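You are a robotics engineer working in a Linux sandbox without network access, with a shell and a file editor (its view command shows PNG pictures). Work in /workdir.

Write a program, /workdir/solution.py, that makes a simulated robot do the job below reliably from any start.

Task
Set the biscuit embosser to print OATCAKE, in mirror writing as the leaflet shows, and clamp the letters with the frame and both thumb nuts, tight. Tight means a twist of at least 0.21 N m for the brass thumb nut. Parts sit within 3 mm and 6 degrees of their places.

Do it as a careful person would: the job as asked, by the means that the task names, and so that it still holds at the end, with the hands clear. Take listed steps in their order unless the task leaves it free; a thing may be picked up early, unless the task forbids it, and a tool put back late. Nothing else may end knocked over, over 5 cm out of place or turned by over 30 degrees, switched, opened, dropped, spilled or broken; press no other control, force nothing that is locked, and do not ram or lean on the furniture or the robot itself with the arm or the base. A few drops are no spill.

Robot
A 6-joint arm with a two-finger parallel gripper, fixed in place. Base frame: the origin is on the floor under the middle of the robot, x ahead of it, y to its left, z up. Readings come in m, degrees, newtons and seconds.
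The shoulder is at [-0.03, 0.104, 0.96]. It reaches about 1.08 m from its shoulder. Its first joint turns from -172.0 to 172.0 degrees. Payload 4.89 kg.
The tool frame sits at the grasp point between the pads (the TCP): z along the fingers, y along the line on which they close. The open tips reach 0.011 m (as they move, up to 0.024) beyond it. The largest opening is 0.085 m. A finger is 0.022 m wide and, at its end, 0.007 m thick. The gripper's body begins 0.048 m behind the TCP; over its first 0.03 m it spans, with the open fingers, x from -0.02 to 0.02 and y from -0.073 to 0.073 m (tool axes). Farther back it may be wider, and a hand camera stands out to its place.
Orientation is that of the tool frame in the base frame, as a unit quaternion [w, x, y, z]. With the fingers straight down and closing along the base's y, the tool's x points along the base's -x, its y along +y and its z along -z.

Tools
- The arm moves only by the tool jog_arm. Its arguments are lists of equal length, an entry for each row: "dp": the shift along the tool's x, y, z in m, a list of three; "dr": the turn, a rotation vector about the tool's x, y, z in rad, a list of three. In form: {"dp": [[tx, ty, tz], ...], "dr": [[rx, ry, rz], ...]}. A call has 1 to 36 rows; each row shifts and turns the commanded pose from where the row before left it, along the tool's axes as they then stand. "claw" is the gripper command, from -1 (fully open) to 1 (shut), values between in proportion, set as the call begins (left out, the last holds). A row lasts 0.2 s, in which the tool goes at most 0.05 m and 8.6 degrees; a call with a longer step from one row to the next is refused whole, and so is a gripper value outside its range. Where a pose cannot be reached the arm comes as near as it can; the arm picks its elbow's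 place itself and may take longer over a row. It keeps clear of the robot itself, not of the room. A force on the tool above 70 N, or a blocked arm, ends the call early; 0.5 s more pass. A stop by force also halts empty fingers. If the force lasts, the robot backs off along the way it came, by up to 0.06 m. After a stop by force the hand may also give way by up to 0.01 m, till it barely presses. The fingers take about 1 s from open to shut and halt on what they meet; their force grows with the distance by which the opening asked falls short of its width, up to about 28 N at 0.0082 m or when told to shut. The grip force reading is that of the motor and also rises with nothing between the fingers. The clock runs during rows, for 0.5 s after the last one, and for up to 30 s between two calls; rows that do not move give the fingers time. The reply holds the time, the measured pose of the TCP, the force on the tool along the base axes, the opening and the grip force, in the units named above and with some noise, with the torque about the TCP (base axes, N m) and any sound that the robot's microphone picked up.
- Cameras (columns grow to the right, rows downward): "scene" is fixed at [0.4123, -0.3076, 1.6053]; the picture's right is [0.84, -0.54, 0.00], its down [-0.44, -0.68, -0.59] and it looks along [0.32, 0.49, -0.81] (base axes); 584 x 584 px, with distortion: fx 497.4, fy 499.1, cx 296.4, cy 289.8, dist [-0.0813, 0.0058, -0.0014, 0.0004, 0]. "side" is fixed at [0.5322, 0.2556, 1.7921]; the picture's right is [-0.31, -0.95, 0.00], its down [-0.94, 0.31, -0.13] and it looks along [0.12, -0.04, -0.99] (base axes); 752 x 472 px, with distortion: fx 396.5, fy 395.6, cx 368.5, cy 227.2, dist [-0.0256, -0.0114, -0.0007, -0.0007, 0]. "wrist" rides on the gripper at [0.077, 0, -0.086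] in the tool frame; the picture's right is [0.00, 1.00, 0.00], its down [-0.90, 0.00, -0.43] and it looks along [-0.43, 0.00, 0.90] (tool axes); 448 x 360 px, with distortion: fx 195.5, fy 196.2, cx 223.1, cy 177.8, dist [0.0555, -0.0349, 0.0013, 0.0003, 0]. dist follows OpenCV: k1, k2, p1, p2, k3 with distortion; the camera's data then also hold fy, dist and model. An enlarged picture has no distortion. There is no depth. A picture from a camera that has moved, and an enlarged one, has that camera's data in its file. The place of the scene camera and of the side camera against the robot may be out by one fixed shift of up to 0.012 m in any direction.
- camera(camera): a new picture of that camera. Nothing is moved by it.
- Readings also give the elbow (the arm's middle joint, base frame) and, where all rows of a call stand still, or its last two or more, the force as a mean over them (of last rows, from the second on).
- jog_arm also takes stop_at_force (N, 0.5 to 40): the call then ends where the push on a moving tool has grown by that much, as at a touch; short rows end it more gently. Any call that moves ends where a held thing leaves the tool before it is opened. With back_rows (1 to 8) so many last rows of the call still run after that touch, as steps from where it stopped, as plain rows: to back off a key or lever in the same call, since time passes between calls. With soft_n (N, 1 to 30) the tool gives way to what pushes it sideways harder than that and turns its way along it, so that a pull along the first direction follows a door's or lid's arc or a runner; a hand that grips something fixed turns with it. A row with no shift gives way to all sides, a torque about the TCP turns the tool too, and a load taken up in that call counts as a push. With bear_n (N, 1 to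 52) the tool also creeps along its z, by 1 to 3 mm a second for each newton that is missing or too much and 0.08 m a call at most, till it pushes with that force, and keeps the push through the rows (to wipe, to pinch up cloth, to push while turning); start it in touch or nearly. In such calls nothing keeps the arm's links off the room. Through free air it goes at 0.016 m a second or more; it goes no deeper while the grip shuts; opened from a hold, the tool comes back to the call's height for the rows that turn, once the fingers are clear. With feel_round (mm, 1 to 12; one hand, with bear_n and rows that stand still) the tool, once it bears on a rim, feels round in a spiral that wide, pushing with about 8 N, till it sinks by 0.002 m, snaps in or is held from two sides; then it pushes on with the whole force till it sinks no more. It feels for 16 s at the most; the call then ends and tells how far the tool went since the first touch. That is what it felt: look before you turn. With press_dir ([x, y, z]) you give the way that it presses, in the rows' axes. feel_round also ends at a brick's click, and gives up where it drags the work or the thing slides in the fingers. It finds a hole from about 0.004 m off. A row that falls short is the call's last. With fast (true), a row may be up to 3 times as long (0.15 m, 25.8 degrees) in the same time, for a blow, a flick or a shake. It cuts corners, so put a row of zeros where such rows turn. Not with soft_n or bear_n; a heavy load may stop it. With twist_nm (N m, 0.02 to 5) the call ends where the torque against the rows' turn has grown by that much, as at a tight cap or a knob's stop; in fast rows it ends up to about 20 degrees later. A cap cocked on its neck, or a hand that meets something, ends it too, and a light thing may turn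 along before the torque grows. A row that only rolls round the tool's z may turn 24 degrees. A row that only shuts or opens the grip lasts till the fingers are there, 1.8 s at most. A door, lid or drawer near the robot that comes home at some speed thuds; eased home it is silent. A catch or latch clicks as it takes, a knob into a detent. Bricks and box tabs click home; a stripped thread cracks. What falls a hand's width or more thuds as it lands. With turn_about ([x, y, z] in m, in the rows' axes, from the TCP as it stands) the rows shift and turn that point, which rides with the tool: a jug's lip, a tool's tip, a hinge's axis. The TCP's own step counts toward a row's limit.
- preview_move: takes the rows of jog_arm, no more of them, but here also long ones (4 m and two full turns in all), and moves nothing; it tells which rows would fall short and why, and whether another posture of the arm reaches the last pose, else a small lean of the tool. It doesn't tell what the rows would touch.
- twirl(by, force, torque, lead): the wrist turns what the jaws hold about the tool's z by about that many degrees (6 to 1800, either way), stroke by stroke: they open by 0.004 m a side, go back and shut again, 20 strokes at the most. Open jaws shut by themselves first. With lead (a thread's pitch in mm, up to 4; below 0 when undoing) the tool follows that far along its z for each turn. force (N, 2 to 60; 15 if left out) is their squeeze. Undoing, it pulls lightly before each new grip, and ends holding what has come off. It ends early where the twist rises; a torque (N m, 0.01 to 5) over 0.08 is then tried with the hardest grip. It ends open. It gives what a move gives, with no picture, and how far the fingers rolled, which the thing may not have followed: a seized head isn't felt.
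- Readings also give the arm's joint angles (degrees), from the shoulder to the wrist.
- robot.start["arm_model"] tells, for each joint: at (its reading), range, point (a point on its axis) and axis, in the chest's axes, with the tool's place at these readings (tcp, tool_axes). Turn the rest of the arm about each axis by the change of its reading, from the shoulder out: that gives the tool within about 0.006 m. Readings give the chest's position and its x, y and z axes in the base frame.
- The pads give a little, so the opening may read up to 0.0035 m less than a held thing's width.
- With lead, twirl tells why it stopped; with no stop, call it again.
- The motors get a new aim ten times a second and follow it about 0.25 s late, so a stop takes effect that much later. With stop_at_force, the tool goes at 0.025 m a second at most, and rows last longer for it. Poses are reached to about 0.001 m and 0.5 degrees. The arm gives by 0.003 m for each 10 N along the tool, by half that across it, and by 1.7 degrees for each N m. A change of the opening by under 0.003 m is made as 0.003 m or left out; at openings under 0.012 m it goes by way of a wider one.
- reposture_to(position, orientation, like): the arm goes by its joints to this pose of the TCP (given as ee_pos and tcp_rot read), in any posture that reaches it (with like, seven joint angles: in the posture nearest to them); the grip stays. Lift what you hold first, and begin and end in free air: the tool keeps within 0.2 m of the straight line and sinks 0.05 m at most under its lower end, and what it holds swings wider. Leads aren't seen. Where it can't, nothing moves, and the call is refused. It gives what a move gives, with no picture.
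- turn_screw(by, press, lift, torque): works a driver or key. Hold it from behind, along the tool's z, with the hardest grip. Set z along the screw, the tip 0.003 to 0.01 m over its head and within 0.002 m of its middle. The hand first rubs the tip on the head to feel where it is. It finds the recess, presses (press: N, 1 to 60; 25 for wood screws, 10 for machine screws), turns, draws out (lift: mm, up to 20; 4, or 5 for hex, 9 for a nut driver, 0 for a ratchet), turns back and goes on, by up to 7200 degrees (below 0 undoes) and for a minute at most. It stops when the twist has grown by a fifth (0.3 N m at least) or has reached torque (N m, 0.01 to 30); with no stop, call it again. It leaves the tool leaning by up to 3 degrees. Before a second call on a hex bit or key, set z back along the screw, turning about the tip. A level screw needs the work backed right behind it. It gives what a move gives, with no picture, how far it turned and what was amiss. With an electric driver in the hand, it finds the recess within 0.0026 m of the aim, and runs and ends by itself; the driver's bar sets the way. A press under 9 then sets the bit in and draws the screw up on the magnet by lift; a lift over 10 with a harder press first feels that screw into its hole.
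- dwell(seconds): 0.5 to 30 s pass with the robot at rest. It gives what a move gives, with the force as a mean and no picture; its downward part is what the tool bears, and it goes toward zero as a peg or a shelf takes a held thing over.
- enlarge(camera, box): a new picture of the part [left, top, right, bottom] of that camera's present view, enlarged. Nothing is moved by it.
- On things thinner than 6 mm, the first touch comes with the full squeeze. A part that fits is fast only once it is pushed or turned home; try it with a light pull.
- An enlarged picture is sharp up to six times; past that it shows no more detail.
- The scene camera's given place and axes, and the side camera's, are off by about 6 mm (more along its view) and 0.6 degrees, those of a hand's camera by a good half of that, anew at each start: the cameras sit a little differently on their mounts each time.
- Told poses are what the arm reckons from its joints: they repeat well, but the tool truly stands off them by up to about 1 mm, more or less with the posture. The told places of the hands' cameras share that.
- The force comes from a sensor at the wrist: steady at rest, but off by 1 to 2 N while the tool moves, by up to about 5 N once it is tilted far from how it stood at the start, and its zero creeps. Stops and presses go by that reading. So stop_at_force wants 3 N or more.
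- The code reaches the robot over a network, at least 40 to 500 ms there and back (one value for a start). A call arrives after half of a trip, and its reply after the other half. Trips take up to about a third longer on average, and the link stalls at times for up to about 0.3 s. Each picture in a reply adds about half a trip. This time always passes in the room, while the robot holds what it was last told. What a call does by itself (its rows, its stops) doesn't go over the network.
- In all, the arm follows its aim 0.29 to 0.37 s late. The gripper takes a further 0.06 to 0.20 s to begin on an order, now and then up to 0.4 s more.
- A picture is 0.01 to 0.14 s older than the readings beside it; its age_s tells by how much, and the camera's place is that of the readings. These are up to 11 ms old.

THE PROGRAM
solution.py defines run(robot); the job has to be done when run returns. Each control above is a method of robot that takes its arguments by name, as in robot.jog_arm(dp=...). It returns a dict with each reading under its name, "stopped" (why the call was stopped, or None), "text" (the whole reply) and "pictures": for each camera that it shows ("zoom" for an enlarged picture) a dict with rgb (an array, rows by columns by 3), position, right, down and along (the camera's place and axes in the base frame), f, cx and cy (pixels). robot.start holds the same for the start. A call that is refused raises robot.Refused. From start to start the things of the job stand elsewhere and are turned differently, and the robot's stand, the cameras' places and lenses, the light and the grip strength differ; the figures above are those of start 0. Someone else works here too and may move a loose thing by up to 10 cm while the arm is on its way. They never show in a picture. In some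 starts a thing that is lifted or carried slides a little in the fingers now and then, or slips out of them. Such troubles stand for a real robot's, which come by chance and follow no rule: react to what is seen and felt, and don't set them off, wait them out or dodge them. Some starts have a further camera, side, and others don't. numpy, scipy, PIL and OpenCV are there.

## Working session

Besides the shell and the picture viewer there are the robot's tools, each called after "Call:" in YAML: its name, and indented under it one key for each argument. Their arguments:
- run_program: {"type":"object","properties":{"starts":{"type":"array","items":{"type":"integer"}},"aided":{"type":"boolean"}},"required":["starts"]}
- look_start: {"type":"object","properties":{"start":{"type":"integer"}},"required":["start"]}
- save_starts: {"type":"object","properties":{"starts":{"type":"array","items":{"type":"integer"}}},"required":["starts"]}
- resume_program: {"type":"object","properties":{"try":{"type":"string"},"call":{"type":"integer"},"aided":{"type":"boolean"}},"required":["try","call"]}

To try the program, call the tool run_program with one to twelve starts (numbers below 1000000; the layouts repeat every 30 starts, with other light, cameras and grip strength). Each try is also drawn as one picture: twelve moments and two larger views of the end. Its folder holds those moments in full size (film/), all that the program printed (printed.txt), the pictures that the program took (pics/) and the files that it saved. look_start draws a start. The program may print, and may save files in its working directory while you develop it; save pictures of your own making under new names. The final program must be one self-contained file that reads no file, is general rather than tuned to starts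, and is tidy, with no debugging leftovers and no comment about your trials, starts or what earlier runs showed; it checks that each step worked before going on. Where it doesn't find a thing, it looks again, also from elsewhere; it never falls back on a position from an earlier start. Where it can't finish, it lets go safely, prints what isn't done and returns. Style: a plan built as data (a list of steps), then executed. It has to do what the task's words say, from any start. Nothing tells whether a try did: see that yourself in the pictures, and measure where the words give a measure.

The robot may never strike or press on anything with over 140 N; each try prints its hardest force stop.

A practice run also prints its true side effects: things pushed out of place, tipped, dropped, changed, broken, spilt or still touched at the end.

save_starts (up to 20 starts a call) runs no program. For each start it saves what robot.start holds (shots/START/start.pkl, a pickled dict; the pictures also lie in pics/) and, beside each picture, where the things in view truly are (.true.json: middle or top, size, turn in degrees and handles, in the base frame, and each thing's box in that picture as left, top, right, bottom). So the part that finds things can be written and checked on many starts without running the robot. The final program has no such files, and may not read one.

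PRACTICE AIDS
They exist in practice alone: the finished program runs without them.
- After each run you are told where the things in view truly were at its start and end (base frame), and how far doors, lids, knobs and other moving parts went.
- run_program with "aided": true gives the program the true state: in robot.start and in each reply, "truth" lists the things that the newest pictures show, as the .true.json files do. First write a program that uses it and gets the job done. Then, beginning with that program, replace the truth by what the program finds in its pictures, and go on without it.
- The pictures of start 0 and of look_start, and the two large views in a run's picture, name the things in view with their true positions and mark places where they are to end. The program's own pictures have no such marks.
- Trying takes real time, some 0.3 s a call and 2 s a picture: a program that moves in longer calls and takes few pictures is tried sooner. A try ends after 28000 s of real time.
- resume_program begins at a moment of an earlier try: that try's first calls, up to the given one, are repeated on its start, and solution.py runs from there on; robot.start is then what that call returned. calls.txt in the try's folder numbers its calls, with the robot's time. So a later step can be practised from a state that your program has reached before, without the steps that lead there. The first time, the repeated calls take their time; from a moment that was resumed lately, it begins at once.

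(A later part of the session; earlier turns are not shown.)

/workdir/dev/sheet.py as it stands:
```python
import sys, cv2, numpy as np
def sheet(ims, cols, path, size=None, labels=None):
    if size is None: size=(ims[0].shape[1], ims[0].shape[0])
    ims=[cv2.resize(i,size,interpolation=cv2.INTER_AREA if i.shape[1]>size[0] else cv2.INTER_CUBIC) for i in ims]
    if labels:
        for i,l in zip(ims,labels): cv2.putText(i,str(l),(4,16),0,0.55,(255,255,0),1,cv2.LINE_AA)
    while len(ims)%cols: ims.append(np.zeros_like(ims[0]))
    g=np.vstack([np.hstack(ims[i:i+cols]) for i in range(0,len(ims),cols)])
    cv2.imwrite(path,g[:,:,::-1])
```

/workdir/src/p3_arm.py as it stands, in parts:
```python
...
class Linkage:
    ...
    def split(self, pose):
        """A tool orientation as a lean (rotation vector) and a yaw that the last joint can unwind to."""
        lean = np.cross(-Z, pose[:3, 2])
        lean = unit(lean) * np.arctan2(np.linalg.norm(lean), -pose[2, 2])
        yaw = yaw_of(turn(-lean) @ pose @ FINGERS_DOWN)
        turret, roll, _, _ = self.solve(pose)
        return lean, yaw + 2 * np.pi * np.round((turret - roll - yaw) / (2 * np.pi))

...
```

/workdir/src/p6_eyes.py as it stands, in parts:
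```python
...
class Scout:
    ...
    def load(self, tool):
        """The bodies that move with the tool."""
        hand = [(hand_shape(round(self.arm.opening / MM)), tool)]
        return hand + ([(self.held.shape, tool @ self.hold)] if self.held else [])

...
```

Call:
run_program:
  starts: [31,32,33,34,35,37,38,39,41,42,43,45]
  aided: true

```text
start 31: the program ran to its end; ended at 86 s after 40 calls; force stops 0; side effects: none; picture: runs/014_start31/film.png
truly, at the start (base frame, m): embosser bed middle [0.784, 0.178, 0.774], turned 104.0 degrees; letter o block middle [0.886, 0.407, 0.766], turned 151.0 degrees; letter a block middle [0.912, -0.075, 0.766], turned -88.0 degrees; letter t block middle [0.792, 0.429, 0.765], turned -17.0 degrees; letter c block middle [0.892, 0.107, 0.766], turned 5.0 degrees; letter a block middle [0.639, -0.085, 0.766], turned 3.0 degrees; letter k block middle [0.594, 0.295, 0.755], turned -133.0 degrees; letter e block middle [0.774, -0.16, 0.766], turned -56.0 degrees; clamp frame middle [0.675, 0.2, 0.767], turned -90.0 degrees; brass thumb nut middle [0.723, 0.427, 0.758], turned 10.0 degrees; brass thumb nut middle [0.605, 0.212, 0.75], turned 78.0 degrees; blue prep board middle [0.785, 0.2, 0.752], turned -90.0 degrees; letter l block middle [0.765, 0.0, 0.766], turned -81.0 degrees
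truly, at the end (base frame, m): embosser bed middle [0.784, 0.178, 0.774], turned 104.0 degrees; letter o block middle [0.886, 0.407, 0.766], turned 151.0 degrees; letter a block middle [0.912, -0.075, 0.766], turned -88.0 degrees; letter t block middle [0.792, 0.429, 0.765], turned -17.0 degrees; letter c block middle [0.892, 0.107, 0.766], turned 5.0 degrees; letter a block middle [0.639, -0.085, 0.766], turned 3.0 degrees; letter k block middle [0.594, 0.295, 0.755], turned -133.0 degrees; letter e block middle [0.774, -0.16, 0.766], turned -56.0 degrees; clamp frame middle [0.675, 0.2, 0.767], turned -90.0 degrees; brass thumb nut middle [0.723, 0.427, 0.758], turned 10.0 degrees; brass thumb nut middle [0.605, 0.212, 0.75], turned 78.0 degrees; blue prep board middle [0.785, 0.2, 0.752], turned -90.0 degrees; letter l block middle [0.765, 0.0, 0.766], turned -81.0 degrees; letter r block middle [0.855, 0.47, 0.766], turned -94.0 degrees; embosser leaflet middle [1.058, 0.2, 0.873], turned -90.0 degrees
truly, parts that move: ticket lever turns from 0 (shut) to 55 (open) degrees: -0 at the start, -0 to -0 on the way, -0 at the end
board [795.11 199.77 750.38] yaw -90.19 tilt 0.00
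frame [683.11 200.19 764.38] yaw -90.83 tilt 0.00 [0.675, 0.2, 0.767]
bed [786.77 175.06 750.38] yaw -76.19 tilt 0.00 [([0.784, 0.178, 0.774], 104.0)]
{'name': 'brass thumb nut', 'centre': [0.605, 0.212, 0.75], 'size': [0.03, 0.03, 0.016], 'yaw': 78.0, 'tilt': 19, 'foot_top_z': [0.737, 0.764]}

start 32: the program ran to its end; ended at 67 s after 40 calls; force stops 0; side effects: none; picture: runs/014_start32/film.png
truly, at the start (base frame, m): embosser bed middle [0.816, 0.116, 0.774], turned -105.0 degrees; letter o block middle [0.76, 0.341, 0.766], turned 11.0 degrees; letter a block middle [0.792, -0.153, 0.766], turned 32.0 degrees; letter t block middle [0.929, 0.412, 0.765], turned -87.0 degrees; letter c block middle [0.931, 0.236, 0.766], turned 162.0 degrees; letter a block middle [0.603, 0.092, 0.756], turned 0.0 degrees; letter k block middle [0.635, 0.41, 0.765], turned -18.0 degrees; letter e block middle [0.899, -0.078, 0.766], turned -11.0 degrees; clamp frame middle [0.675, 0.15, 0.767], turned -90.0 degrees; brass thumb nut middle [0.585, 0.154, 0.748], turned 130.0 degrees; brass thumb nut middle [0.605, -0.161, 0.75], turned 26.0 degrees; blue prep board middle [0.785, 0.15, 0.752], turned -90.0 degrees
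truly, at the end (base frame, m): embosser bed middle [0.816, 0.116, 0.774], turned -105.0 degrees; letter o block middle [0.76, 0.341, 0.766], turned 11.0 degrees; letter a block middle [0.792, -0.153, 0.766], turned 32.0 degrees; letter t block middle [0.929, 0.412, 0.765], turned -87.0 degrees; letter c block middle [0.931, 0.236, 0.766], turned 162.0 degrees; letter a block middle [0.603, 0.092, 0.756], turned 0.0 degrees; letter k block middle [0.635, 0.41, 0.765], turned -18.0 degrees; letter e block middle [0.899, -0.078, 0.766], turned -11.0 degrees; clamp frame middle [0.675, 0.15, 0.767], turned -90.0 degrees; brass thumb nut middle [0.585, 0.154, 0.748], turned 130.0 degrees; brass thumb nut middle [0.605, -0.161, 0.75], turned 26.0 degrees; letter l block middle [0.765, -0.05, 0.766], turned -81.0 degrees; blue prep board middle [0.785, 0.15, 0.752], turned -90.0 degrees; plum pot middle [0.65, -0.527, 0.763], turned -90.0 degrees; raspberry pot middle [0.575, -0.527, 0.763], turned -90.0 degrees; apricot pot middle [0.725, -0.527, 0.763], turned -90.0 degrees
truly, parts that move: counter bell button slides from 0 (shut) to 4 (open) mm: -0 at the start, -0 to -0 on the way, -0 at the end
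board [783.89 154.87 746.13] yaw -89.69 tilt 0.00
frame [672.08 152.94 760.13] yaw -89.99 tilt 0.00 [0.675, 0.15, 0.767]
bed [916.52 407.59 746.13] yaw -89.69 tilt 0.00 [([0.816, 0.116, 0.774], -105.0)]
{'name': 'brass thumb nut', 'centre': [0.605, -0.161, 0.75], 'size': [0.03, 0.03, 0.016], 'yaw': 26.0, 'tilt': 18, 'foot_top_z': [0.736, 0.764]}

start 33: the program ran to its end; ended at 51 s after 32 calls; force stops 0; side effects: none; picture: runs/014_start33/film.png
truly, at the start (base frame, m): embosser bed middle [0.915, 0.1, 0.774], turned -90.0 degrees; letter o block middle [0.998, 0.196, 0.766], turned 52.0 degrees; letter a block middle [0.844, -0.221, 0.766], turned 64.0 degrees; letter t block middle [0.879, 0.417, 0.765], turned -81.0 degrees; letter c block middle [0.989, 0.005, 0.766], turned 4.0 degrees; letter a block middle [0.689, -0.197, 0.756], turned -88.0 degrees; letter k block middle [0.783, 0.372, 0.765], turned -62.0 degrees; letter e block middle [0.951, -0.123, 0.766], turned -129.0 degrees; clamp frame middle [0.775, 0.1, 0.767], turned -90.0 degrees; brass thumb nut middle [0.692, 0.317, 0.748], turned -78.0 degrees; brass thumb nut middle [0.676, -0.081, 0.748], turned -165.0 degrees
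truly, at the end (base frame, m): embosser bed middle [0.915, 0.1, 0.774], turned -90.0 degrees; letter o block middle [0.998, 0.196, 0.766], turned 52.0 degrees; letter a block middle [0.844, -0.221, 0.766], turned 64.0 degrees; letter t block middle [0.879, 0.417, 0.765], turned -81.0 degrees; letter c block middle [0.989, 0.005, 0.766], turned 4.0 degrees; letter a block middle [0.689, -0.197, 0.756], turned -88.0 degrees; letter k block middle [0.783, 0.372, 0.765], turned -62.0 degrees; letter e block middle [0.951, -0.123, 0.766], turned -129.0 degrees; clamp frame middle [0.775, 0.1, 0.767], turned -90.0 degrees; brass thumb nut middle [0.692, 0.317, 0.748], turned -78.0 degrees; brass thumb nut middle [0.676, -0.081, 0.748], turned -165.0 degrees; letter l block middle [0.865, -0.1, 0.766], turned -81.0 degrees; apricot pot middle [0.825, -0.577, 0.763], turned -90.0 degrees; plum pot middle [0.75, -0.577, 0.763], turned -90.0 degrees; blue prep board middle [0.885, 0.1, 0.752], turned -90.0 degrees
truly, parts that move: ticket lever turns from 0 (shut) to 55 (open) degrees: -0 at the start, -0 to -0 on the way, -0 at the end
board [887.41  95.71 744.62] yaw -89.77 tilt 0.00
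frame [774.67  97.12 758.62] yaw -90.22 tilt 0.00 [0.775, 0.1, 0.767]
bed [913.41  95.82 744.62] yaw -89.77 tilt 0.00 [([0.915, 0.1, 0.774], -90.0)]

start 34: the program ran to its end; ended at 55 s after 32 calls; force stops 0; side effects: none; picture: runs/014_start34/film.png
truly, at the start (base frame, m): embosser bed middle [0.93, 0.111, 0.774], turned 102.0 degrees; letter o block middle [0.961, 0.297, 0.766], turned -158.0 degrees; letter a block middle [0.9, -0.21, 0.766], turned 98.0 degrees; letter t block middle [0.856, 0.396, 0.765], turned 153.0 degrees; letter c block middle [0.955, -0.05, 0.766], turned -86.0 degrees; letter a block middle [0.842, 0.169, 0.766], turned -157.0 degrees; letter k block middle [0.81, 0.389, 0.765], turned -169.0 degrees; letter e block middle [1.037, -0.103, 0.766], turned -37.0 degrees; clamp frame middle [0.775, 0.15, 0.767], turned -90.0 degrees; brass thumb nut middle [0.717, 0.469, 0.758], turned -77.0 degrees; brass thumb nut middle [0.788, -0.193, 0.758], turned 28.0 degrees
truly, at the end (base frame, m): embosser bed middle [0.93, 0.111, 0.774], turned 102.0 degrees; letter o block middle [0.961, 0.297, 0.766], turned -158.0 degrees; letter a block middle [0.9, -0.21, 0.766], turned 98.0 degrees; letter t block middle [0.856, 0.396, 0.765], turned 153.0 degrees; letter c block middle [0.955, -0.05, 0.766], turned -86.0 degrees; letter a block middle [0.842, 0.169, 0.766], turned -157.0 degrees; letter k block middle [0.81, 0.389, 0.765], turned -169.0 degrees; letter e block middle [1.037, -0.103, 0.766], turned -37.0 degrees; clamp frame middle [0.775, 0.15, 0.767], turned -90.0 degrees; brass thumb nut middle [0.717, 0.469, 0.758], turned -77.0 degrees; brass thumb nut middle [0.788, -0.193, 0.758],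 turned 28.0 degrees; letter l block middle [0.865, -0.05, 0.766], turned -81.0 degrees; apricot pot middle [0.825, -0.527, 0.763], turned -90.0 degrees; blue prep board middle [0.885, 0.15, 0.752], turned -90.0 degrees; plum pot middle [0.75, -0.527, 0.763], turned -90.0 degrees
board [887.17 154.29 745.72] yaw -89.98 tilt 0.00
frame [775.52 152.61 759.72] yaw -90.12 tilt 0.00 [0.775, 0.15, 0.767]
bed [926.92 111.63 745.72] yaw -77.98 tilt 0.00 [([0.93, 0.111, 0.774], 102.0)]

start 35: the program ran to its end; ended at 65 s after 32 calls; force stops 0; side effects: none; picture: runs/014_start35/film.png
truly, at the start (base frame, m): embosser bed middle [0.865, 0.15, 0.774], turned -90.0 degrees; letter o block middle [0.925, 0.268, 0.766], turned 3.0 degrees; letter a block middle [0.848, -0.176, 0.766], turned -59.0 degrees; letter t block middle [0.807, 0.319, 0.765], turned -58.0 degrees; letter c block middle [0.95, 0.063, 0.766], turned -147.0 degrees; letter a block middle [0.784, -0.165, 0.766], turned -122.0 degrees; letter k block middle [0.64, 0.259, 0.755], turned 1.0 degrees; letter e block middle [0.911, -0.209, 0.766], turned 131.0 degrees; clamp frame middle [0.725, 0.15, 0.767], turned -90.0 degrees; brass thumb nut middle [0.722, 0.501, 0.758], turned -61.0 degrees; brass thumb nut middle [0.696, -0.093, 0.758], turned -114.0 degrees; letter l block middle [0.815, -0.05, 0.766], turned -81.0 degrees
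truly, at the end (base frame, m): embosser bed middle [0.865, 0.15, 0.774], turned -90.0 degrees; letter o block middle [0.925, 0.268, 0.766], turned 3.0 degrees; letter a block middle [0.848, -0.176, 0.766], turned -59.0 degrees; letter t block middle [0.807, 0.319, 0.765], turned -58.0 degrees; letter c block middle [0.95, 0.063, 0.766], turned -147.0 degrees; letter a block middle [0.784, -0.165, 0.766], turned -122.0 degrees; letter k block middle [0.64, 0.259, 0.755], turned 1.0 degrees; letter e block middle [0.911, -0.209, 0.766], turned 131.0 degrees; clamp frame middle [0.725, 0.15, 0.767], turned -90.0 degrees; brass thumb nut middle [0.722, 0.501, 0.758], turned -61.0 degrees; brass thumb nut middle [0.696, -0.093, 0.758], turned -114.0 degrees; letter l block middle [0.815, -0.05, 0.766], turned -81.0 degrees; apricot pot middle [0.775, -0.527, 0.763], turned -90.0 degrees; counter bell button middle [1.31, -0.28, 0.933], slid to -0.0 (shut 0.0, open 0.004); plum pot middle [0.7, -0.527, 0.763], turned -90.0 degrees
truly, parts that move: ticket lever turns from 0 (shut) to 55 (open) degrees: -0 at the start, -0 to -0 on the way, -0 at the end; counter bell button slides from 0 (shut) to 4 (open) mm: -0 at the start, -0 to -0 on the way, -0 at the end
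board [835.29 140.47 747.44] yaw -90.22 tilt 0.00
frame [723.91 142.39 761.44] yaw -90.68 tilt 0.00 [0.725, 0.15, 0.767]
bed [855.28 138.4  747.44] yaw -90.22 tilt 0.00 [([0.865, 0.15, 0.774], -90.0)]

start 37: the program ran to its end; ended at 82 s after 40 calls; force stops 0; side effects: none; picture: runs/014_start37/film.png
truly, at the start (base frame, m): embosser bed middle [0.844, 0.179, 0.774], turned 73.0 degrees; letter o block middle [0.958, 0.172, 0.766], turned 127.0 degrees; letter a block middle [0.977, -0.084, 0.766], turned 100.0 degrees; letter t block middle [0.807, 0.408, 0.765], turned 80.0 degrees; letter c block middle [0.964, -0.019, 0.766], turned 119.0 degrees; letter a block middle [0.63, -0.002, 0.756], turned 52.0 degrees; letter k block middle [0.634, 0.466, 0.751], turned -125.0 degrees; letter e block middle [0.956, -0.143, 0.766], turned 107.0 degrees; clamp frame middle [0.725, 0.2, 0.767], turned -90.0 degrees; brass thumb nut middle [0.695, 0.535, 0.758], turned -147.0 degrees; brass thumb nut middle [0.773, -0.09, 0.758], turned -19.0 degrees; letter l block middle [0.815, 0.0, 0.766], turned -81.0 degrees; blue prep board middle [0.835, 0.2, 0.752], turned -90.0 degrees
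truly, at the end (base frame, m): embosser bed middle [0.844, 0.179, 0.774], turned 73.0 degrees; letter o block middle [0.958, 0.172, 0.766], turned 127.0 degrees; letter a block middle [0.977, -0.084, 0.766], turned 100.0 degrees; letter t block middle [0.807, 0.408, 0.765], turned 80.0 degrees; letter c block middle [0.964, -0.019, 0.766], turned 119.0 degrees; letter a block middle [0.63, -0.002, 0.756], turned 52.0 degrees; letter k block middle [0.634, 0.466, 0.751], turned -125.0 degrees; letter e block middle [0.956, -0.143, 0.766], turned 107.0 degrees; clamp frame middle [0.725, 0.2, 0.767], turned -90.0 degrees; brass thumb nut middle [0.695, 0.535, 0.758], turned -147.0 degrees; brass thumb nut middle [0.773, -0.09, 0.758], turned -19.0 degrees; letter r block middle [0.905, 0.47, 0.766], turned -94.0 degrees; blue prep board middle [0.835, 0.2, 0.752], turned -90.0 degrees
truly, parts that move: ticket lever turns from 0 (shut) to 55 (open) degrees: -0 at the start, -0 to -0 on the way, -0 at the end; counter bell button slides from 0 (shut) to 4 (open) mm: -0 at the start, -0 to -0 on the way, -0 at the end
board [835.82 187.85 751.42] yaw -89.87 tilt 0.00
frame [724.12 190.09 765.42] yaw -89.81 tilt 0.00 [0.725, 0.2, 0.767]
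bed [833.49 167.59 751.42] yaw -107.87 tilt 0.00 [([0.844, 0.179, 0.774], 73.0)]
{'name': 'letter k block', 'centre': [0.634, 0.466, 0.751], 'size': [0.022, 0.036, 0.031], 'yaw': -125.0, 'tilt': 90, 'foot_top_z': [0.74, 0.762]}

start 38: the program ran to its end; ended at 83 s after 48 calls; force stops 0; side effects: none; picture: runs/014_start38/film.png
truly, at the start (base frame, m): embosser bed middle [0.865, 0.15, 0.774], turned -90.0 degrees; letter o block middle [0.939, 0.36, 0.766], turned 123.0 degrees; letter a block middle [0.989, -0.133, 0.766], turned 23.0 degrees; letter t block middle [0.797, 0.376, 0.765], turned 101.0 degrees; letter c block middle [0.952, 0.037, 0.766], turned -115.0 degrees; letter a block middle [0.639, 0.138, 0.751], turned -22.0 degrees; letter k block middle [0.67, 0.334, 0.765], turned -138.0 degrees; letter e block middle [0.858, -0.18, 0.766], turned -12.0 degrees; clamp frame middle [0.725, 0.15, 0.767], turned -90.0 degrees; brass thumb nut middle [0.654, 0.247, 0.75], turned 96.0 degrees; brass thumb nut middle [0.685, -0.165, 0.758], turned -132.0 degrees; letter l block middle [0.815, -0.05, 0.766], turned -81.0 degrees; raspberry pot middle [0.625, -0.527, 0.763], turned -90.0 degrees; gooseberry pot middle [0.55, -0.527, 0.763], turned -90.0 degrees; plum pot middle [0.7, -0.527, 0.763], turned -90.0 degrees; lemon curd pot middle [0.475, -0.527, 0.763], turned -90.0 degrees
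truly, at the end (base frame, m): embosser bed middle [0.865, 0.15, 0.774], turned -90.0 degrees; letter o block middle [0.939, 0.36, 0.766], turned 123.0 degrees; letter a block middle [0.989, -0.133, 0.766], turned 23.0 degrees; letter t block middle [0.797, 0.376, 0.765], turned 101.0 degrees; letter c block middle [0.952, 0.037, 0.766], turned -115.0 degrees; letter a block middle [0.639, 0.138, 0.751], turned -22.0 degrees; letter k block middle [0.67, 0.334, 0.765], turned -138.0 degrees; letter e block middle [0.858, -0.18, 0.766], turned -12.0 degrees; clamp frame middle [0.725, 0.15, 0.767], turned -90.0 degrees; brass thumb nut middle [0.654, 0.247, 0.75], turned 96.0 degrees; brass thumb nut middle [0.685, -0.165, 0.758], turned -132.0 degrees; blue prep board middle [0.835, 0.15, 0.752], turned -90.0 degrees; letter r block middle [0.905, 0.42, 0.766], turned -94.0 degrees; letter l block middle [0.815, -0.05, 0.766], turned -81.0 degrees; embosser leaflet middle [1.108, 0.15, 0.873], turned -90.0 degrees
truly, parts that move: counter bell button slides from 0 (shut) to 4 (open) mm: -0 at the start, -0 to -0 on the way, -0 at the end
board [836.04 157.76 751.22] yaw -89.84 tilt 0.00
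frame [724.45 155.98 765.22] yaw -89.80 tilt 0.00 [0.725, 0.15, 0.767]
bed [862.05 155.83 751.22] yaw -89.84 tilt 0.00 [([0.865, 0.15, 0.774], -90.0)]
{'name': 'letter a block', 'centre': [0.639, 0.138, 0.751], 'size': [0.022, 0.036, 0.031], 'yaw': -22.0, 'tilt': 90, 'foot_top_z': [0.74, 0.762]}
{'name': 'brass thumb nut', 'centre': [0.654, 0.247, 0.75], 'size': [0.03, 0.03, 0.016], 'yaw': 96.0, 'tilt': 16, 'foot_top_z': [0.738, 0.762]}

start 39: the program ran to its end; ended at 67 s after 40 calls; force stops 0; side effects: none; picture: runs/014_start39/film.png
truly, at the start (base frame, m): embosser bed middle [0.915, 0.15, 0.774], turned -90.0 degrees; letter o block middle [0.968, 0.318, 0.766], turned -140.0 degrees; letter a block middle [0.844, -0.181, 0.766], turned -169.0 degrees; letter t block middle [0.851, 0.496, 0.765], turned -161.0 degrees; letter c block middle [0.938, -0.048, 0.766], turned -86.0 degrees; letter a block middle [0.756, -0.17, 0.766], turned -15.0 degrees; letter k block middle [0.678, 0.184, 0.755], turned 84.0 degrees; letter e block middle [1.022, -0.082, 0.766], turned 168.0 degrees; clamp frame middle [0.775, 0.15, 0.767], turned -90.0 degrees; brass thumb nut middle [0.785, 0.518, 0.758], turned -99.0 degrees; brass thumb nut middle [0.705, -0.117, 0.75], turned -21.0 degrees
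truly, at the end (base frame, m): embosser bed middle [0.915, 0.15, 0.774], turned -90.0 degrees; letter o block middle [0.968, 0.318, 0.766], turned -140.0 degrees; letter a block middle [0.844, -0.181, 0.766], turned -169.0 degrees; letter t block middle [0.851, 0.496, 0.765], turned -161.0 degrees; letter c block middle [0.938, -0.048, 0.766], turned -86.0 degrees; letter a block middle [0.756, -0.17, 0.766], turned -15.0 degrees; letter k block middle [0.678, 0.184, 0.755], turned 84.0 degrees; letter e block middle [1.022, -0.082, 0.766], turned 168.0 degrees; clamp frame middle [0.775, 0.15, 0.767], turned -90.0 degrees; brass thumb nut middle [0.785, 0.518, 0.758], turned -99.0 degrees; brass thumb nut middle [0.705, -0.117, 0.75], turned -21.0 degrees; letter l block middle [0.865, -0.05, 0.766], turned -81.0 degrees; blue prep board middle [0.885, 0.15, 0.752], turned -90.0 degrees; plum pot middle [0.75, -0.527, 0.763], turned -90.0 degrees; raspberry pot middle [0.675, -0.527, 0.763], turned -90.0 degrees; apricot pot middle [0.825, -0.527, 0.763], turned -90.0 degrees
board [890.25 150.01 745.68] yaw -90.30 tilt 0.00
frame [779.45 150.23 759.68] yaw -90.27 tilt 0.00 [0.775, 0.15, 0.767]
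bed [914.24 150.72 745.68] yaw -88.30 tilt 0.00 [([0.915, 0.15, 0.774], -90.0)]
{'name': 'brass thumb nut', 'centre': [0.705, -0.117, 0.75], 'size': [0.03, 0.03, 0.016], 'yaw': -21.0, 'tilt': 18, 'foot_top_z': [0.736, 0.764]}

start 41: the program ran to its end; ended at 55 s after 32 calls; force stops 0; side effects: none; picture: runs/014_start41/film.png
truly, at the start (base frame, m): embosser bed middle [0.912, 0.165, 0.774], turned -90.0 degrees; letter o block middle [0.972, 0.24, 0.766], turned -172.0 degrees; letter a block middle [0.845, 0.073, 0.766], turned 151.0 degrees; letter t block middle [0.846, 0.322, 0.765], turned -66.0 degrees; letter c block middle [0.981, 0.059, 0.766], turned -59.0 degrees; letter a block middle [0.727, -0.106, 0.766], turned -73.0 degrees; letter k block middle [0.789, 0.446, 0.765], turned -95.0 degrees; letter e block middle [1.035, -0.14, 0.766], turned 117.0 degrees; clamp frame middle [0.772, 0.165, 0.767], turned -90.0 degrees; brass thumb nut middle [0.693, 0.193, 0.748], turned 161.0 degrees; brass thumb nut middle [0.812, -0.145, 0.758], turned -170.0 degrees
truly, at the end (base frame, m): embosser bed middle [0.912, 0.165, 0.774], turned -90.0 degrees; letter o block middle [0.972, 0.24, 0.766], turned -172.0 degrees; letter a block middle [0.845, 0.073, 0.766], turned 151.0 degrees; letter t block middle [0.846, 0.322, 0.765], turned -66.0 degrees; letter c block middle [0.981, 0.059, 0.766], turned -59.0 degrees; letter a block middle [0.727, -0.106, 0.766], turned -73.0 degrees; letter k block middle [0.789, 0.446, 0.765], turned -95.0 degrees; letter e block middle [1.035, -0.14, 0.766], turned 117.0 degrees; clamp frame middle [0.772, 0.165, 0.767], turned -90.0 degrees; brass thumb nut middle [0.693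, 0.193, 0.748], turned 161.0 degrees; brass thumb nut middle [0.812, -0.145, 0.758], turned -170.0 degrees; letter l block middle [0.863, -0.035, 0.766], turned -81.0 degrees; apricot pot middle [0.825, -0.527, 0.763], turned -90.0 degrees; plum pot middle [0.75, -0.527, 0.763], turned -90.0 degrees
board [883.57 154.53 744.6 ] yaw -89.75 tilt 0.00
frame [771.54 155.67 758.6 ] yaw -89.92 tilt 0.00 [0.772, 0.165, 0.767]
bed [899.57 154.6  744.6 ] yaw -89.75 tilt 0.00 [([0.912, 0.165, 0.774], -90.0)]

start 42: the program ran to its end; ended at 58 s after 32 calls; force stops 0; side effects: none; picture: runs/014_start42/film.png
truly, at the start (base frame, m): embosser bed middle [0.865, 0.2, 0.774], turned -90.0 degrees; letter o block middle [0.981, 0.157, 0.766], turned -176.0 degrees; letter a block middle [0.798, -0.133, 0.766], turned -159.0 degrees; letter t block middle [0.822, 0.538, 0.765], turned -87.0 degrees; letter c block middle [0.954, 0.077, 0.766], turned 129.0 degrees; letter a block middle [0.74, -0.14, 0.766], turned 24.0 degrees; letter k block middle [0.673, 0.383, 0.765], turned -51.0 degrees; letter e block middle [0.903, -0.109, 0.766], turned 25.0 degrees; clamp frame middle [0.725, 0.2, 0.767], turned -90.0 degrees; brass thumb nut middle [0.71, 0.445, 0.758], turned -179.0 degrees; brass thumb nut middle [0.668, 0.209, 0.758], turned -89.0 degrees
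truly, at the end (base frame, m): embosser bed middle [0.865, 0.2, 0.774], turned -90.0 degrees; letter o block middle [0.981, 0.157, 0.766], turned -176.0 degrees; letter a block middle [0.798, -0.133, 0.766], turned -159.0 degrees; letter t block middle [0.822, 0.538, 0.765], turned -87.0 degrees; letter c block middle [0.954, 0.077, 0.766], turned 129.0 degrees; letter a block middle [0.74, -0.14, 0.766], turned 24.0 degrees; letter k block middle [0.673, 0.383, 0.765], turned -51.0 degrees; letter e block middle [0.903, -0.109, 0.766], turned 25.0 degrees; clamp frame middle [0.725, 0.2, 0.767], turned -90.0 degrees; brass thumb nut middle [0.71, 0.445, 0.758], turned -179.0 degrees; brass thumb nut middle [0.668, 0.209, 0.758], turned -89.0 degrees; letter l block middle [0.815, 0.0, 0.766], turned -81.0 degrees; apricot pot middle [0.775, -0.477, 0.763], turned -90.0 degrees; counter bell button middle [1.31, -0.23, 0.933], slid to -0.0 (shut 0.0, open 0.004)
truly, parts that move: ticket lever turns from 0 (shut) to 55 (open) degrees: -0 at the start, -0 to -0 on the way, -0 at the end; counter bell button slides from 0 (shut) to 4 (open) mm: -0 at the start, -0 to -0 on the way, -0 at the end
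board [836.01 202.35 745.31] yaw -90.18 tilt 0.00
frame [723.63 202.14 759.31] yaw -90.31 tilt 0.00 [0.725, 0.2, 0.767]
bed [855.99 196.29 745.31] yaw -90.18 tilt 0.00 [([0.865, 0.2, 0.774], -90.0)]

start 43: the program ran to its end; ended at 71 s after 40 calls; force stops 0; side effects: none; picture: runs/014_start43/film.png
truly, at the start (base frame, m): embosser bed middle [0.893, 0.062, 0.774], turned -125.0 degrees; letter o block middle [0.833, 0.275, 0.766], turned -146.0 degrees; letter a block middle [0.794, -0.178, 0.766], turned 25.0 degrees; letter t block middle [0.831, 0.325, 0.765], turned -68.0 degrees; letter c block middle [0.905, -0.1, 0.766], turned -86.0 degrees; letter a block middle [0.637, -0.026, 0.756], turned 89.0 degrees; letter k block middle [0.653, 0.123, 0.762], turned -114.0 degrees; letter e block middle [0.872, -0.229, 0.766], turned 39.0 degrees; clamp frame middle [0.725, 0.1, 0.767], turned -90.0 degrees; brass thumb nut middle [0.648, 0.398, 0.748], turned -58.0 degrees; brass thumb nut middle [0.735, -0.229, 0.758], turned 170.0 degrees; blue prep board middle [0.835, 0.1, 0.752], turned -90.0 degrees; letter l block middle [0.815, -0.1, 0.766], turned -81.0 degrees
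truly, at the end (base frame, m): embosser bed middle [0.893, 0.062, 0.774], turned -125.0 degrees; letter o block middle [0.833, 0.275, 0.766], turned -146.0 degrees; letter a block middle [0.794, -0.178, 0.766], turned 25.0 degrees; letter t block middle [0.831, 0.325, 0.765], turned -68.0 degrees; letter c block middle [0.905, -0.1, 0.766], turned -86.0 degrees; letter a block middle [0.637, -0.026, 0.756], turned 89.0 degrees; letter k block middle [0.653, 0.123, 0.762], turned -114.0 degrees; letter e block middle [0.872, -0.229, 0.766], turned 39.0 degrees; clamp frame middle [0.725, 0.1, 0.767], turned -90.0 degrees; brass thumb nut middle [0.648, 0.398, 0.748], turned -58.0 degrees; brass thumb nut middle [0.735, -0.229, 0.758], turned 170.0 degrees; blue prep board middle [0.835, 0.1, 0.752], turned -90.0 degrees; letter l block middle [0.815, -0.1, 0.766], turned -81.0 degrees; letter r block middle [0.905, 0.37, 0.766], turned -94.0 degrees; embosser leaflet middle [1.108, 0.1, 0.873], turned -90.0 degrees
board [829.23 102.96 745.15] yaw -90.11 tilt 0.00
frame [719.02 102.15 759.15] yaw -90.05 tilt 0.00 [0.725, 0.1, 0.767]
bed [883.88  65.95 745.15] yaw -124.11 tilt 0.00 [([0.893, 0.062, 0.774], -125.0)]
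{'name': 'letter k block', 'centre': [0.653, 0.123, 0.762], 'size': [0.022, 0.036, 0.031], 'yaw': -114.0, 'tilt': 23, 'foot_top_z': [0.739, 0.784]}

start 45: the program ran to its end; ended at 70 s after 40 calls; force stops 0; side effects: none; picture: runs/014_start45/film.png
truly, at the start (base frame, m): embosser bed middle [0.839, 0.134, 0.774], turned 87.0 degrees; letter o block middle [0.758, 0.175, 0.766], turned -177.0 degrees; letter a block middle [0.82, -0.248, 0.766], turned -64.0 degrees; letter t block middle [0.787, 0.349, 0.765], turned 4.0 degrees; letter c block middle [0.763, 0.106, 0.766], turned 108.0 degrees; letter a block middle [0.603, 0.14, 0.762], turned -96.0 degrees; letter k block middle [0.592, 0.191, 0.755], turned 87.0 degrees; letter e block middle [0.893, -0.244, 0.766], turned 23.0 degrees; clamp frame middle [0.675, 0.1, 0.767], turned -90.0 degrees; brass thumb nut middle [0.632, 0.31, 0.758], turned -165.0 degrees; brass thumb nut middle [0.642, -0.078, 0.758], turned -128.0 degrees
truly, at the end (base frame, m): embosser bed middle [0.839, 0.134, 0.774], turned 87.0 degrees; letter o block middle [0.758, 0.175, 0.766], turned -177.0 degrees; letter a block middle [0.82, -0.248, 0.766], turned -64.0 degrees; letter t block middle [0.787, 0.349, 0.765], turned 4.0 degrees; letter c block middle [0.763, 0.106, 0.766], turned 108.0 degrees; letter a block middle [0.603, 0.14, 0.762], turned -96.0 degrees; letter k block middle [0.592, 0.191, 0.755], turned 87.0 degrees; letter e block middle [0.893, -0.244, 0.766], turned 23.0 degrees; clamp frame middle [0.675, 0.1, 0.767], turned -90.0 degrees; brass thumb nut middle [0.632, 0.31, 0.758], turned -165.0 degrees; brass thumb nut middle [0.642, -0.078, 0.758], turned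 -128.0 degrees; blue prep board middle [0.785, 0.1, 0.752], turned -90.0 degrees; letter l block middle [0.765, -0.1, 0.766], turned -81.0 degrees; letter r block middle [0.855, 0.37, 0.766], turned -94.0 degrees; embosser leaflet middle [1.058, 0.1, 0.873], turned -90.0 degrees
truly, parts that move: ticket lever turns from 0 (shut) to 55 (open) degrees: -0 at the start, -0 to -0 on the way, -0 at the end; counter bell button slides from 0 (shut) to 4 (open) mm: -0 at the start, -0 to -0 on the way, -0 at the end
board [787.56  99.92 744.18] yaw -90.27 tilt 0.00
frame [676.32  99.56 758.18] yaw -89.92 tilt 0.00 [0.675, 0.1, 0.767]
bed [922.76 351.27 744.18] yaw -90.27 tilt 0.00 [([0.839, 0.134, 0.774], 87.0)]
{'name': 'letter a block', 'centre': [0.603, 0.14, 0.762], 'size': [0.022, 0.036, 0.031], 'yaw': -96.0, 'tilt': 28, 'foot_top_z': [0.739, 0.784]}
```

```bash
cd /workdir && cat > dev/v1.py <<'E'
import sys; sys.path.insert(0,'/workdir/dev')
from lib import *
run=sys.argv[1]
D=pickle.load(open(f'/workdir/runs/{run}/log.pkl','rb'))
L=D['log']
print(L[0]['rgb'].shape)
sheet([d['rgb'].copy() for d in L],6,'/tmp/s.png',size=(336,270),labels=[f"{i} {d['tag'][:12]}" for i,d in enumerate(L)])
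E
python3 dev/v1.py 013_start14
```

```text
(358, 448, 3)
```

View /tmp/s.png

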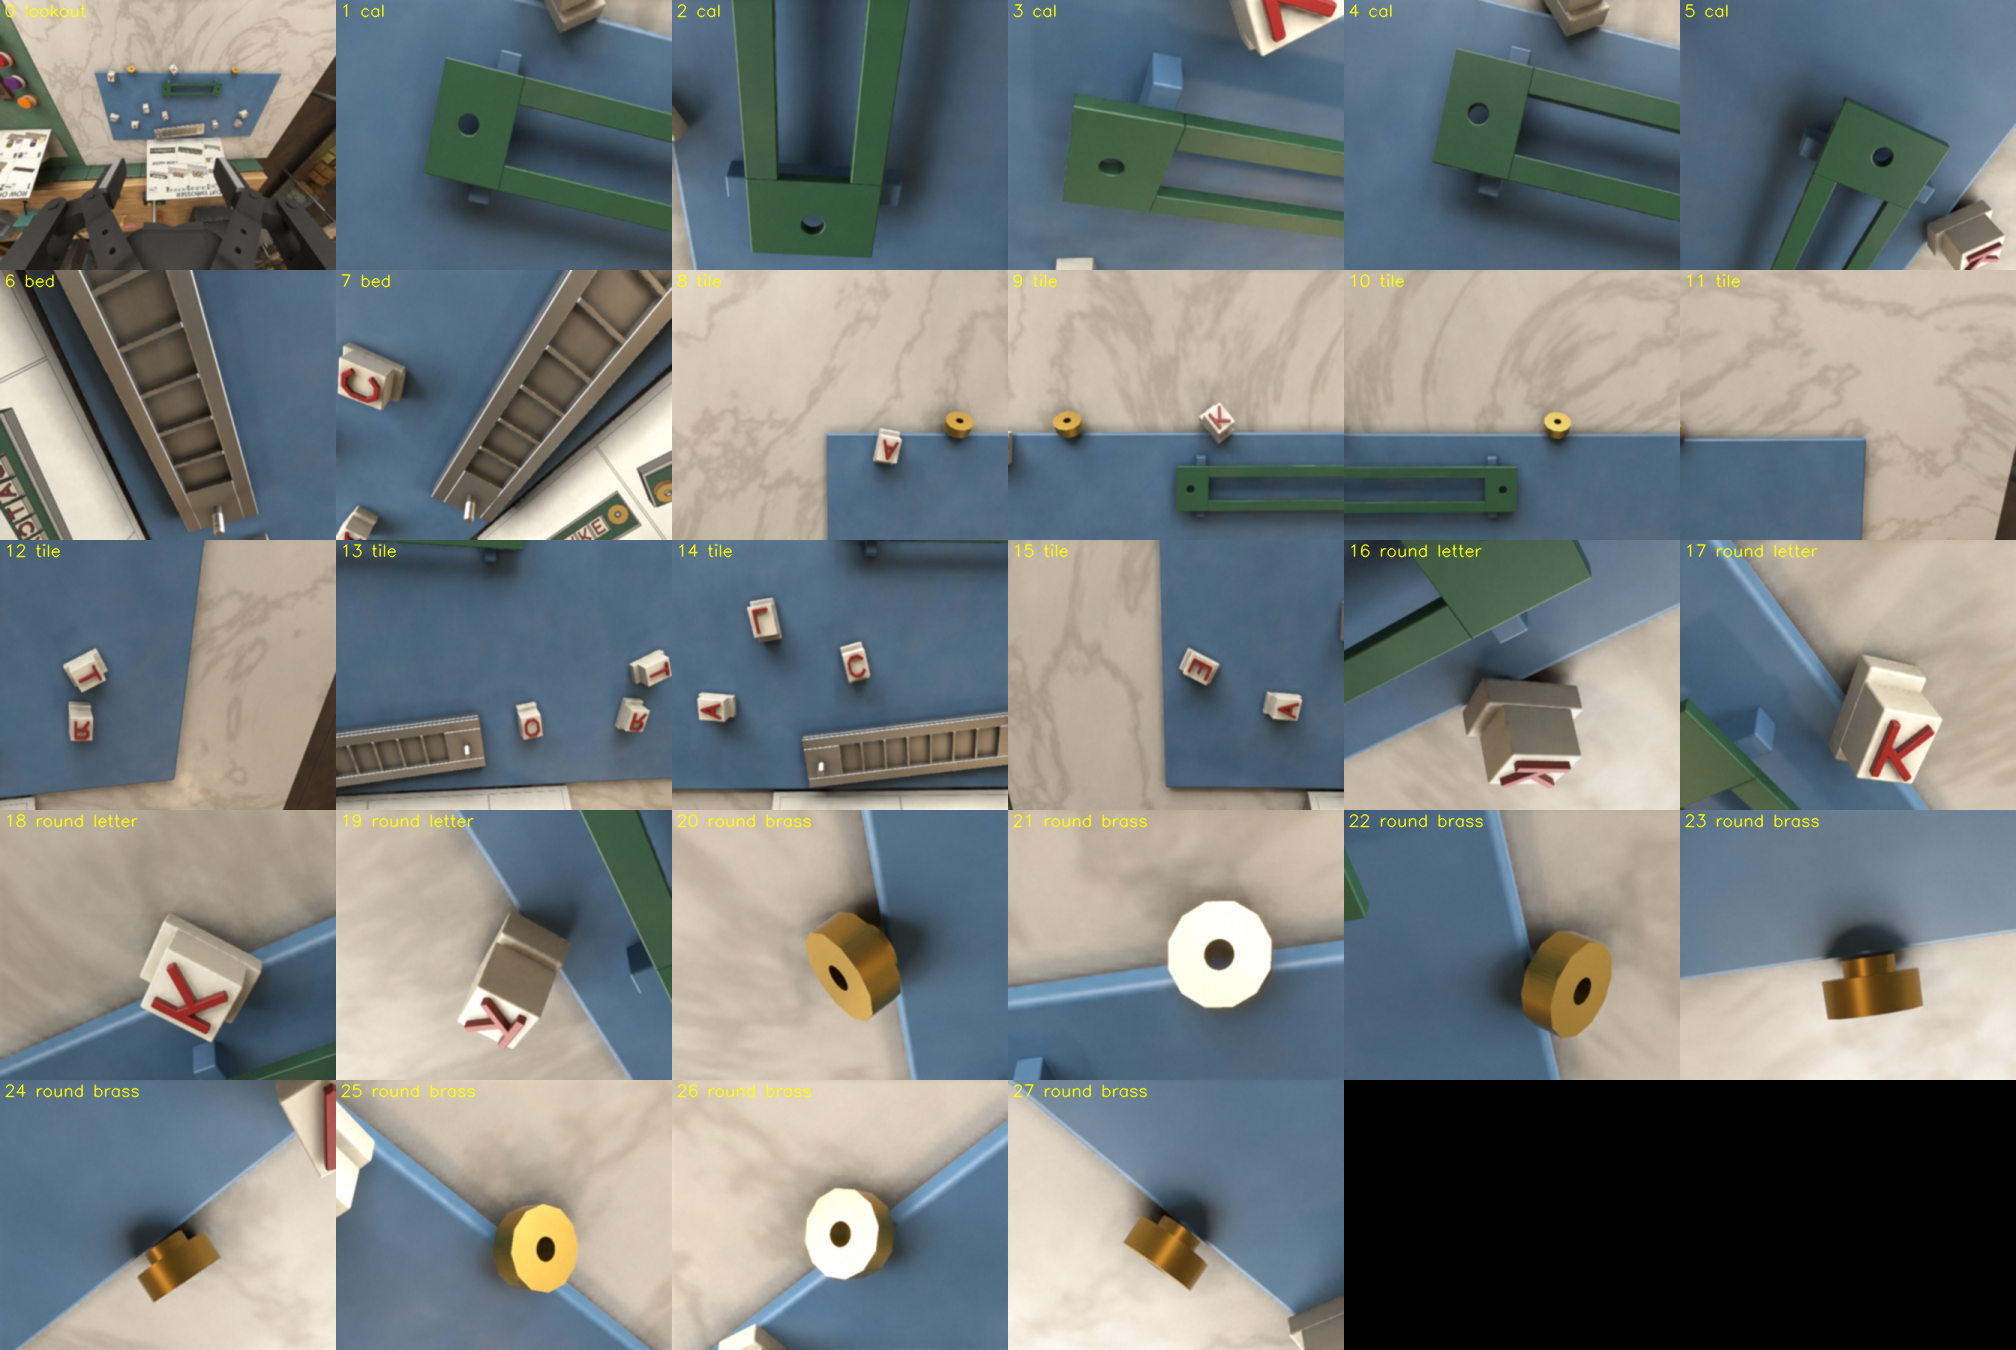

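```bash
cd /workdir && cat > dev/v2.py <<'E'
import sys; sys.path.insert(0,'/workdir/dev')
from lib import *
runs=sorted(glob.glob('/workdir/runs/01[34]_*/log.pkl'))
ims=[];lab=[]
for r in runs:
    D=pickle.load(open(r,'rb')); L=D['log']
    ims.append(L[0]['rgb'][60:240,90:410].copy()); lab.append(r.split('/')[-2][4:])
sheet(ims,3,'/tmp/s.png',size=(640,360),labels=lab)
E
python3 dev/v2.py
```

```text
(no output)
```

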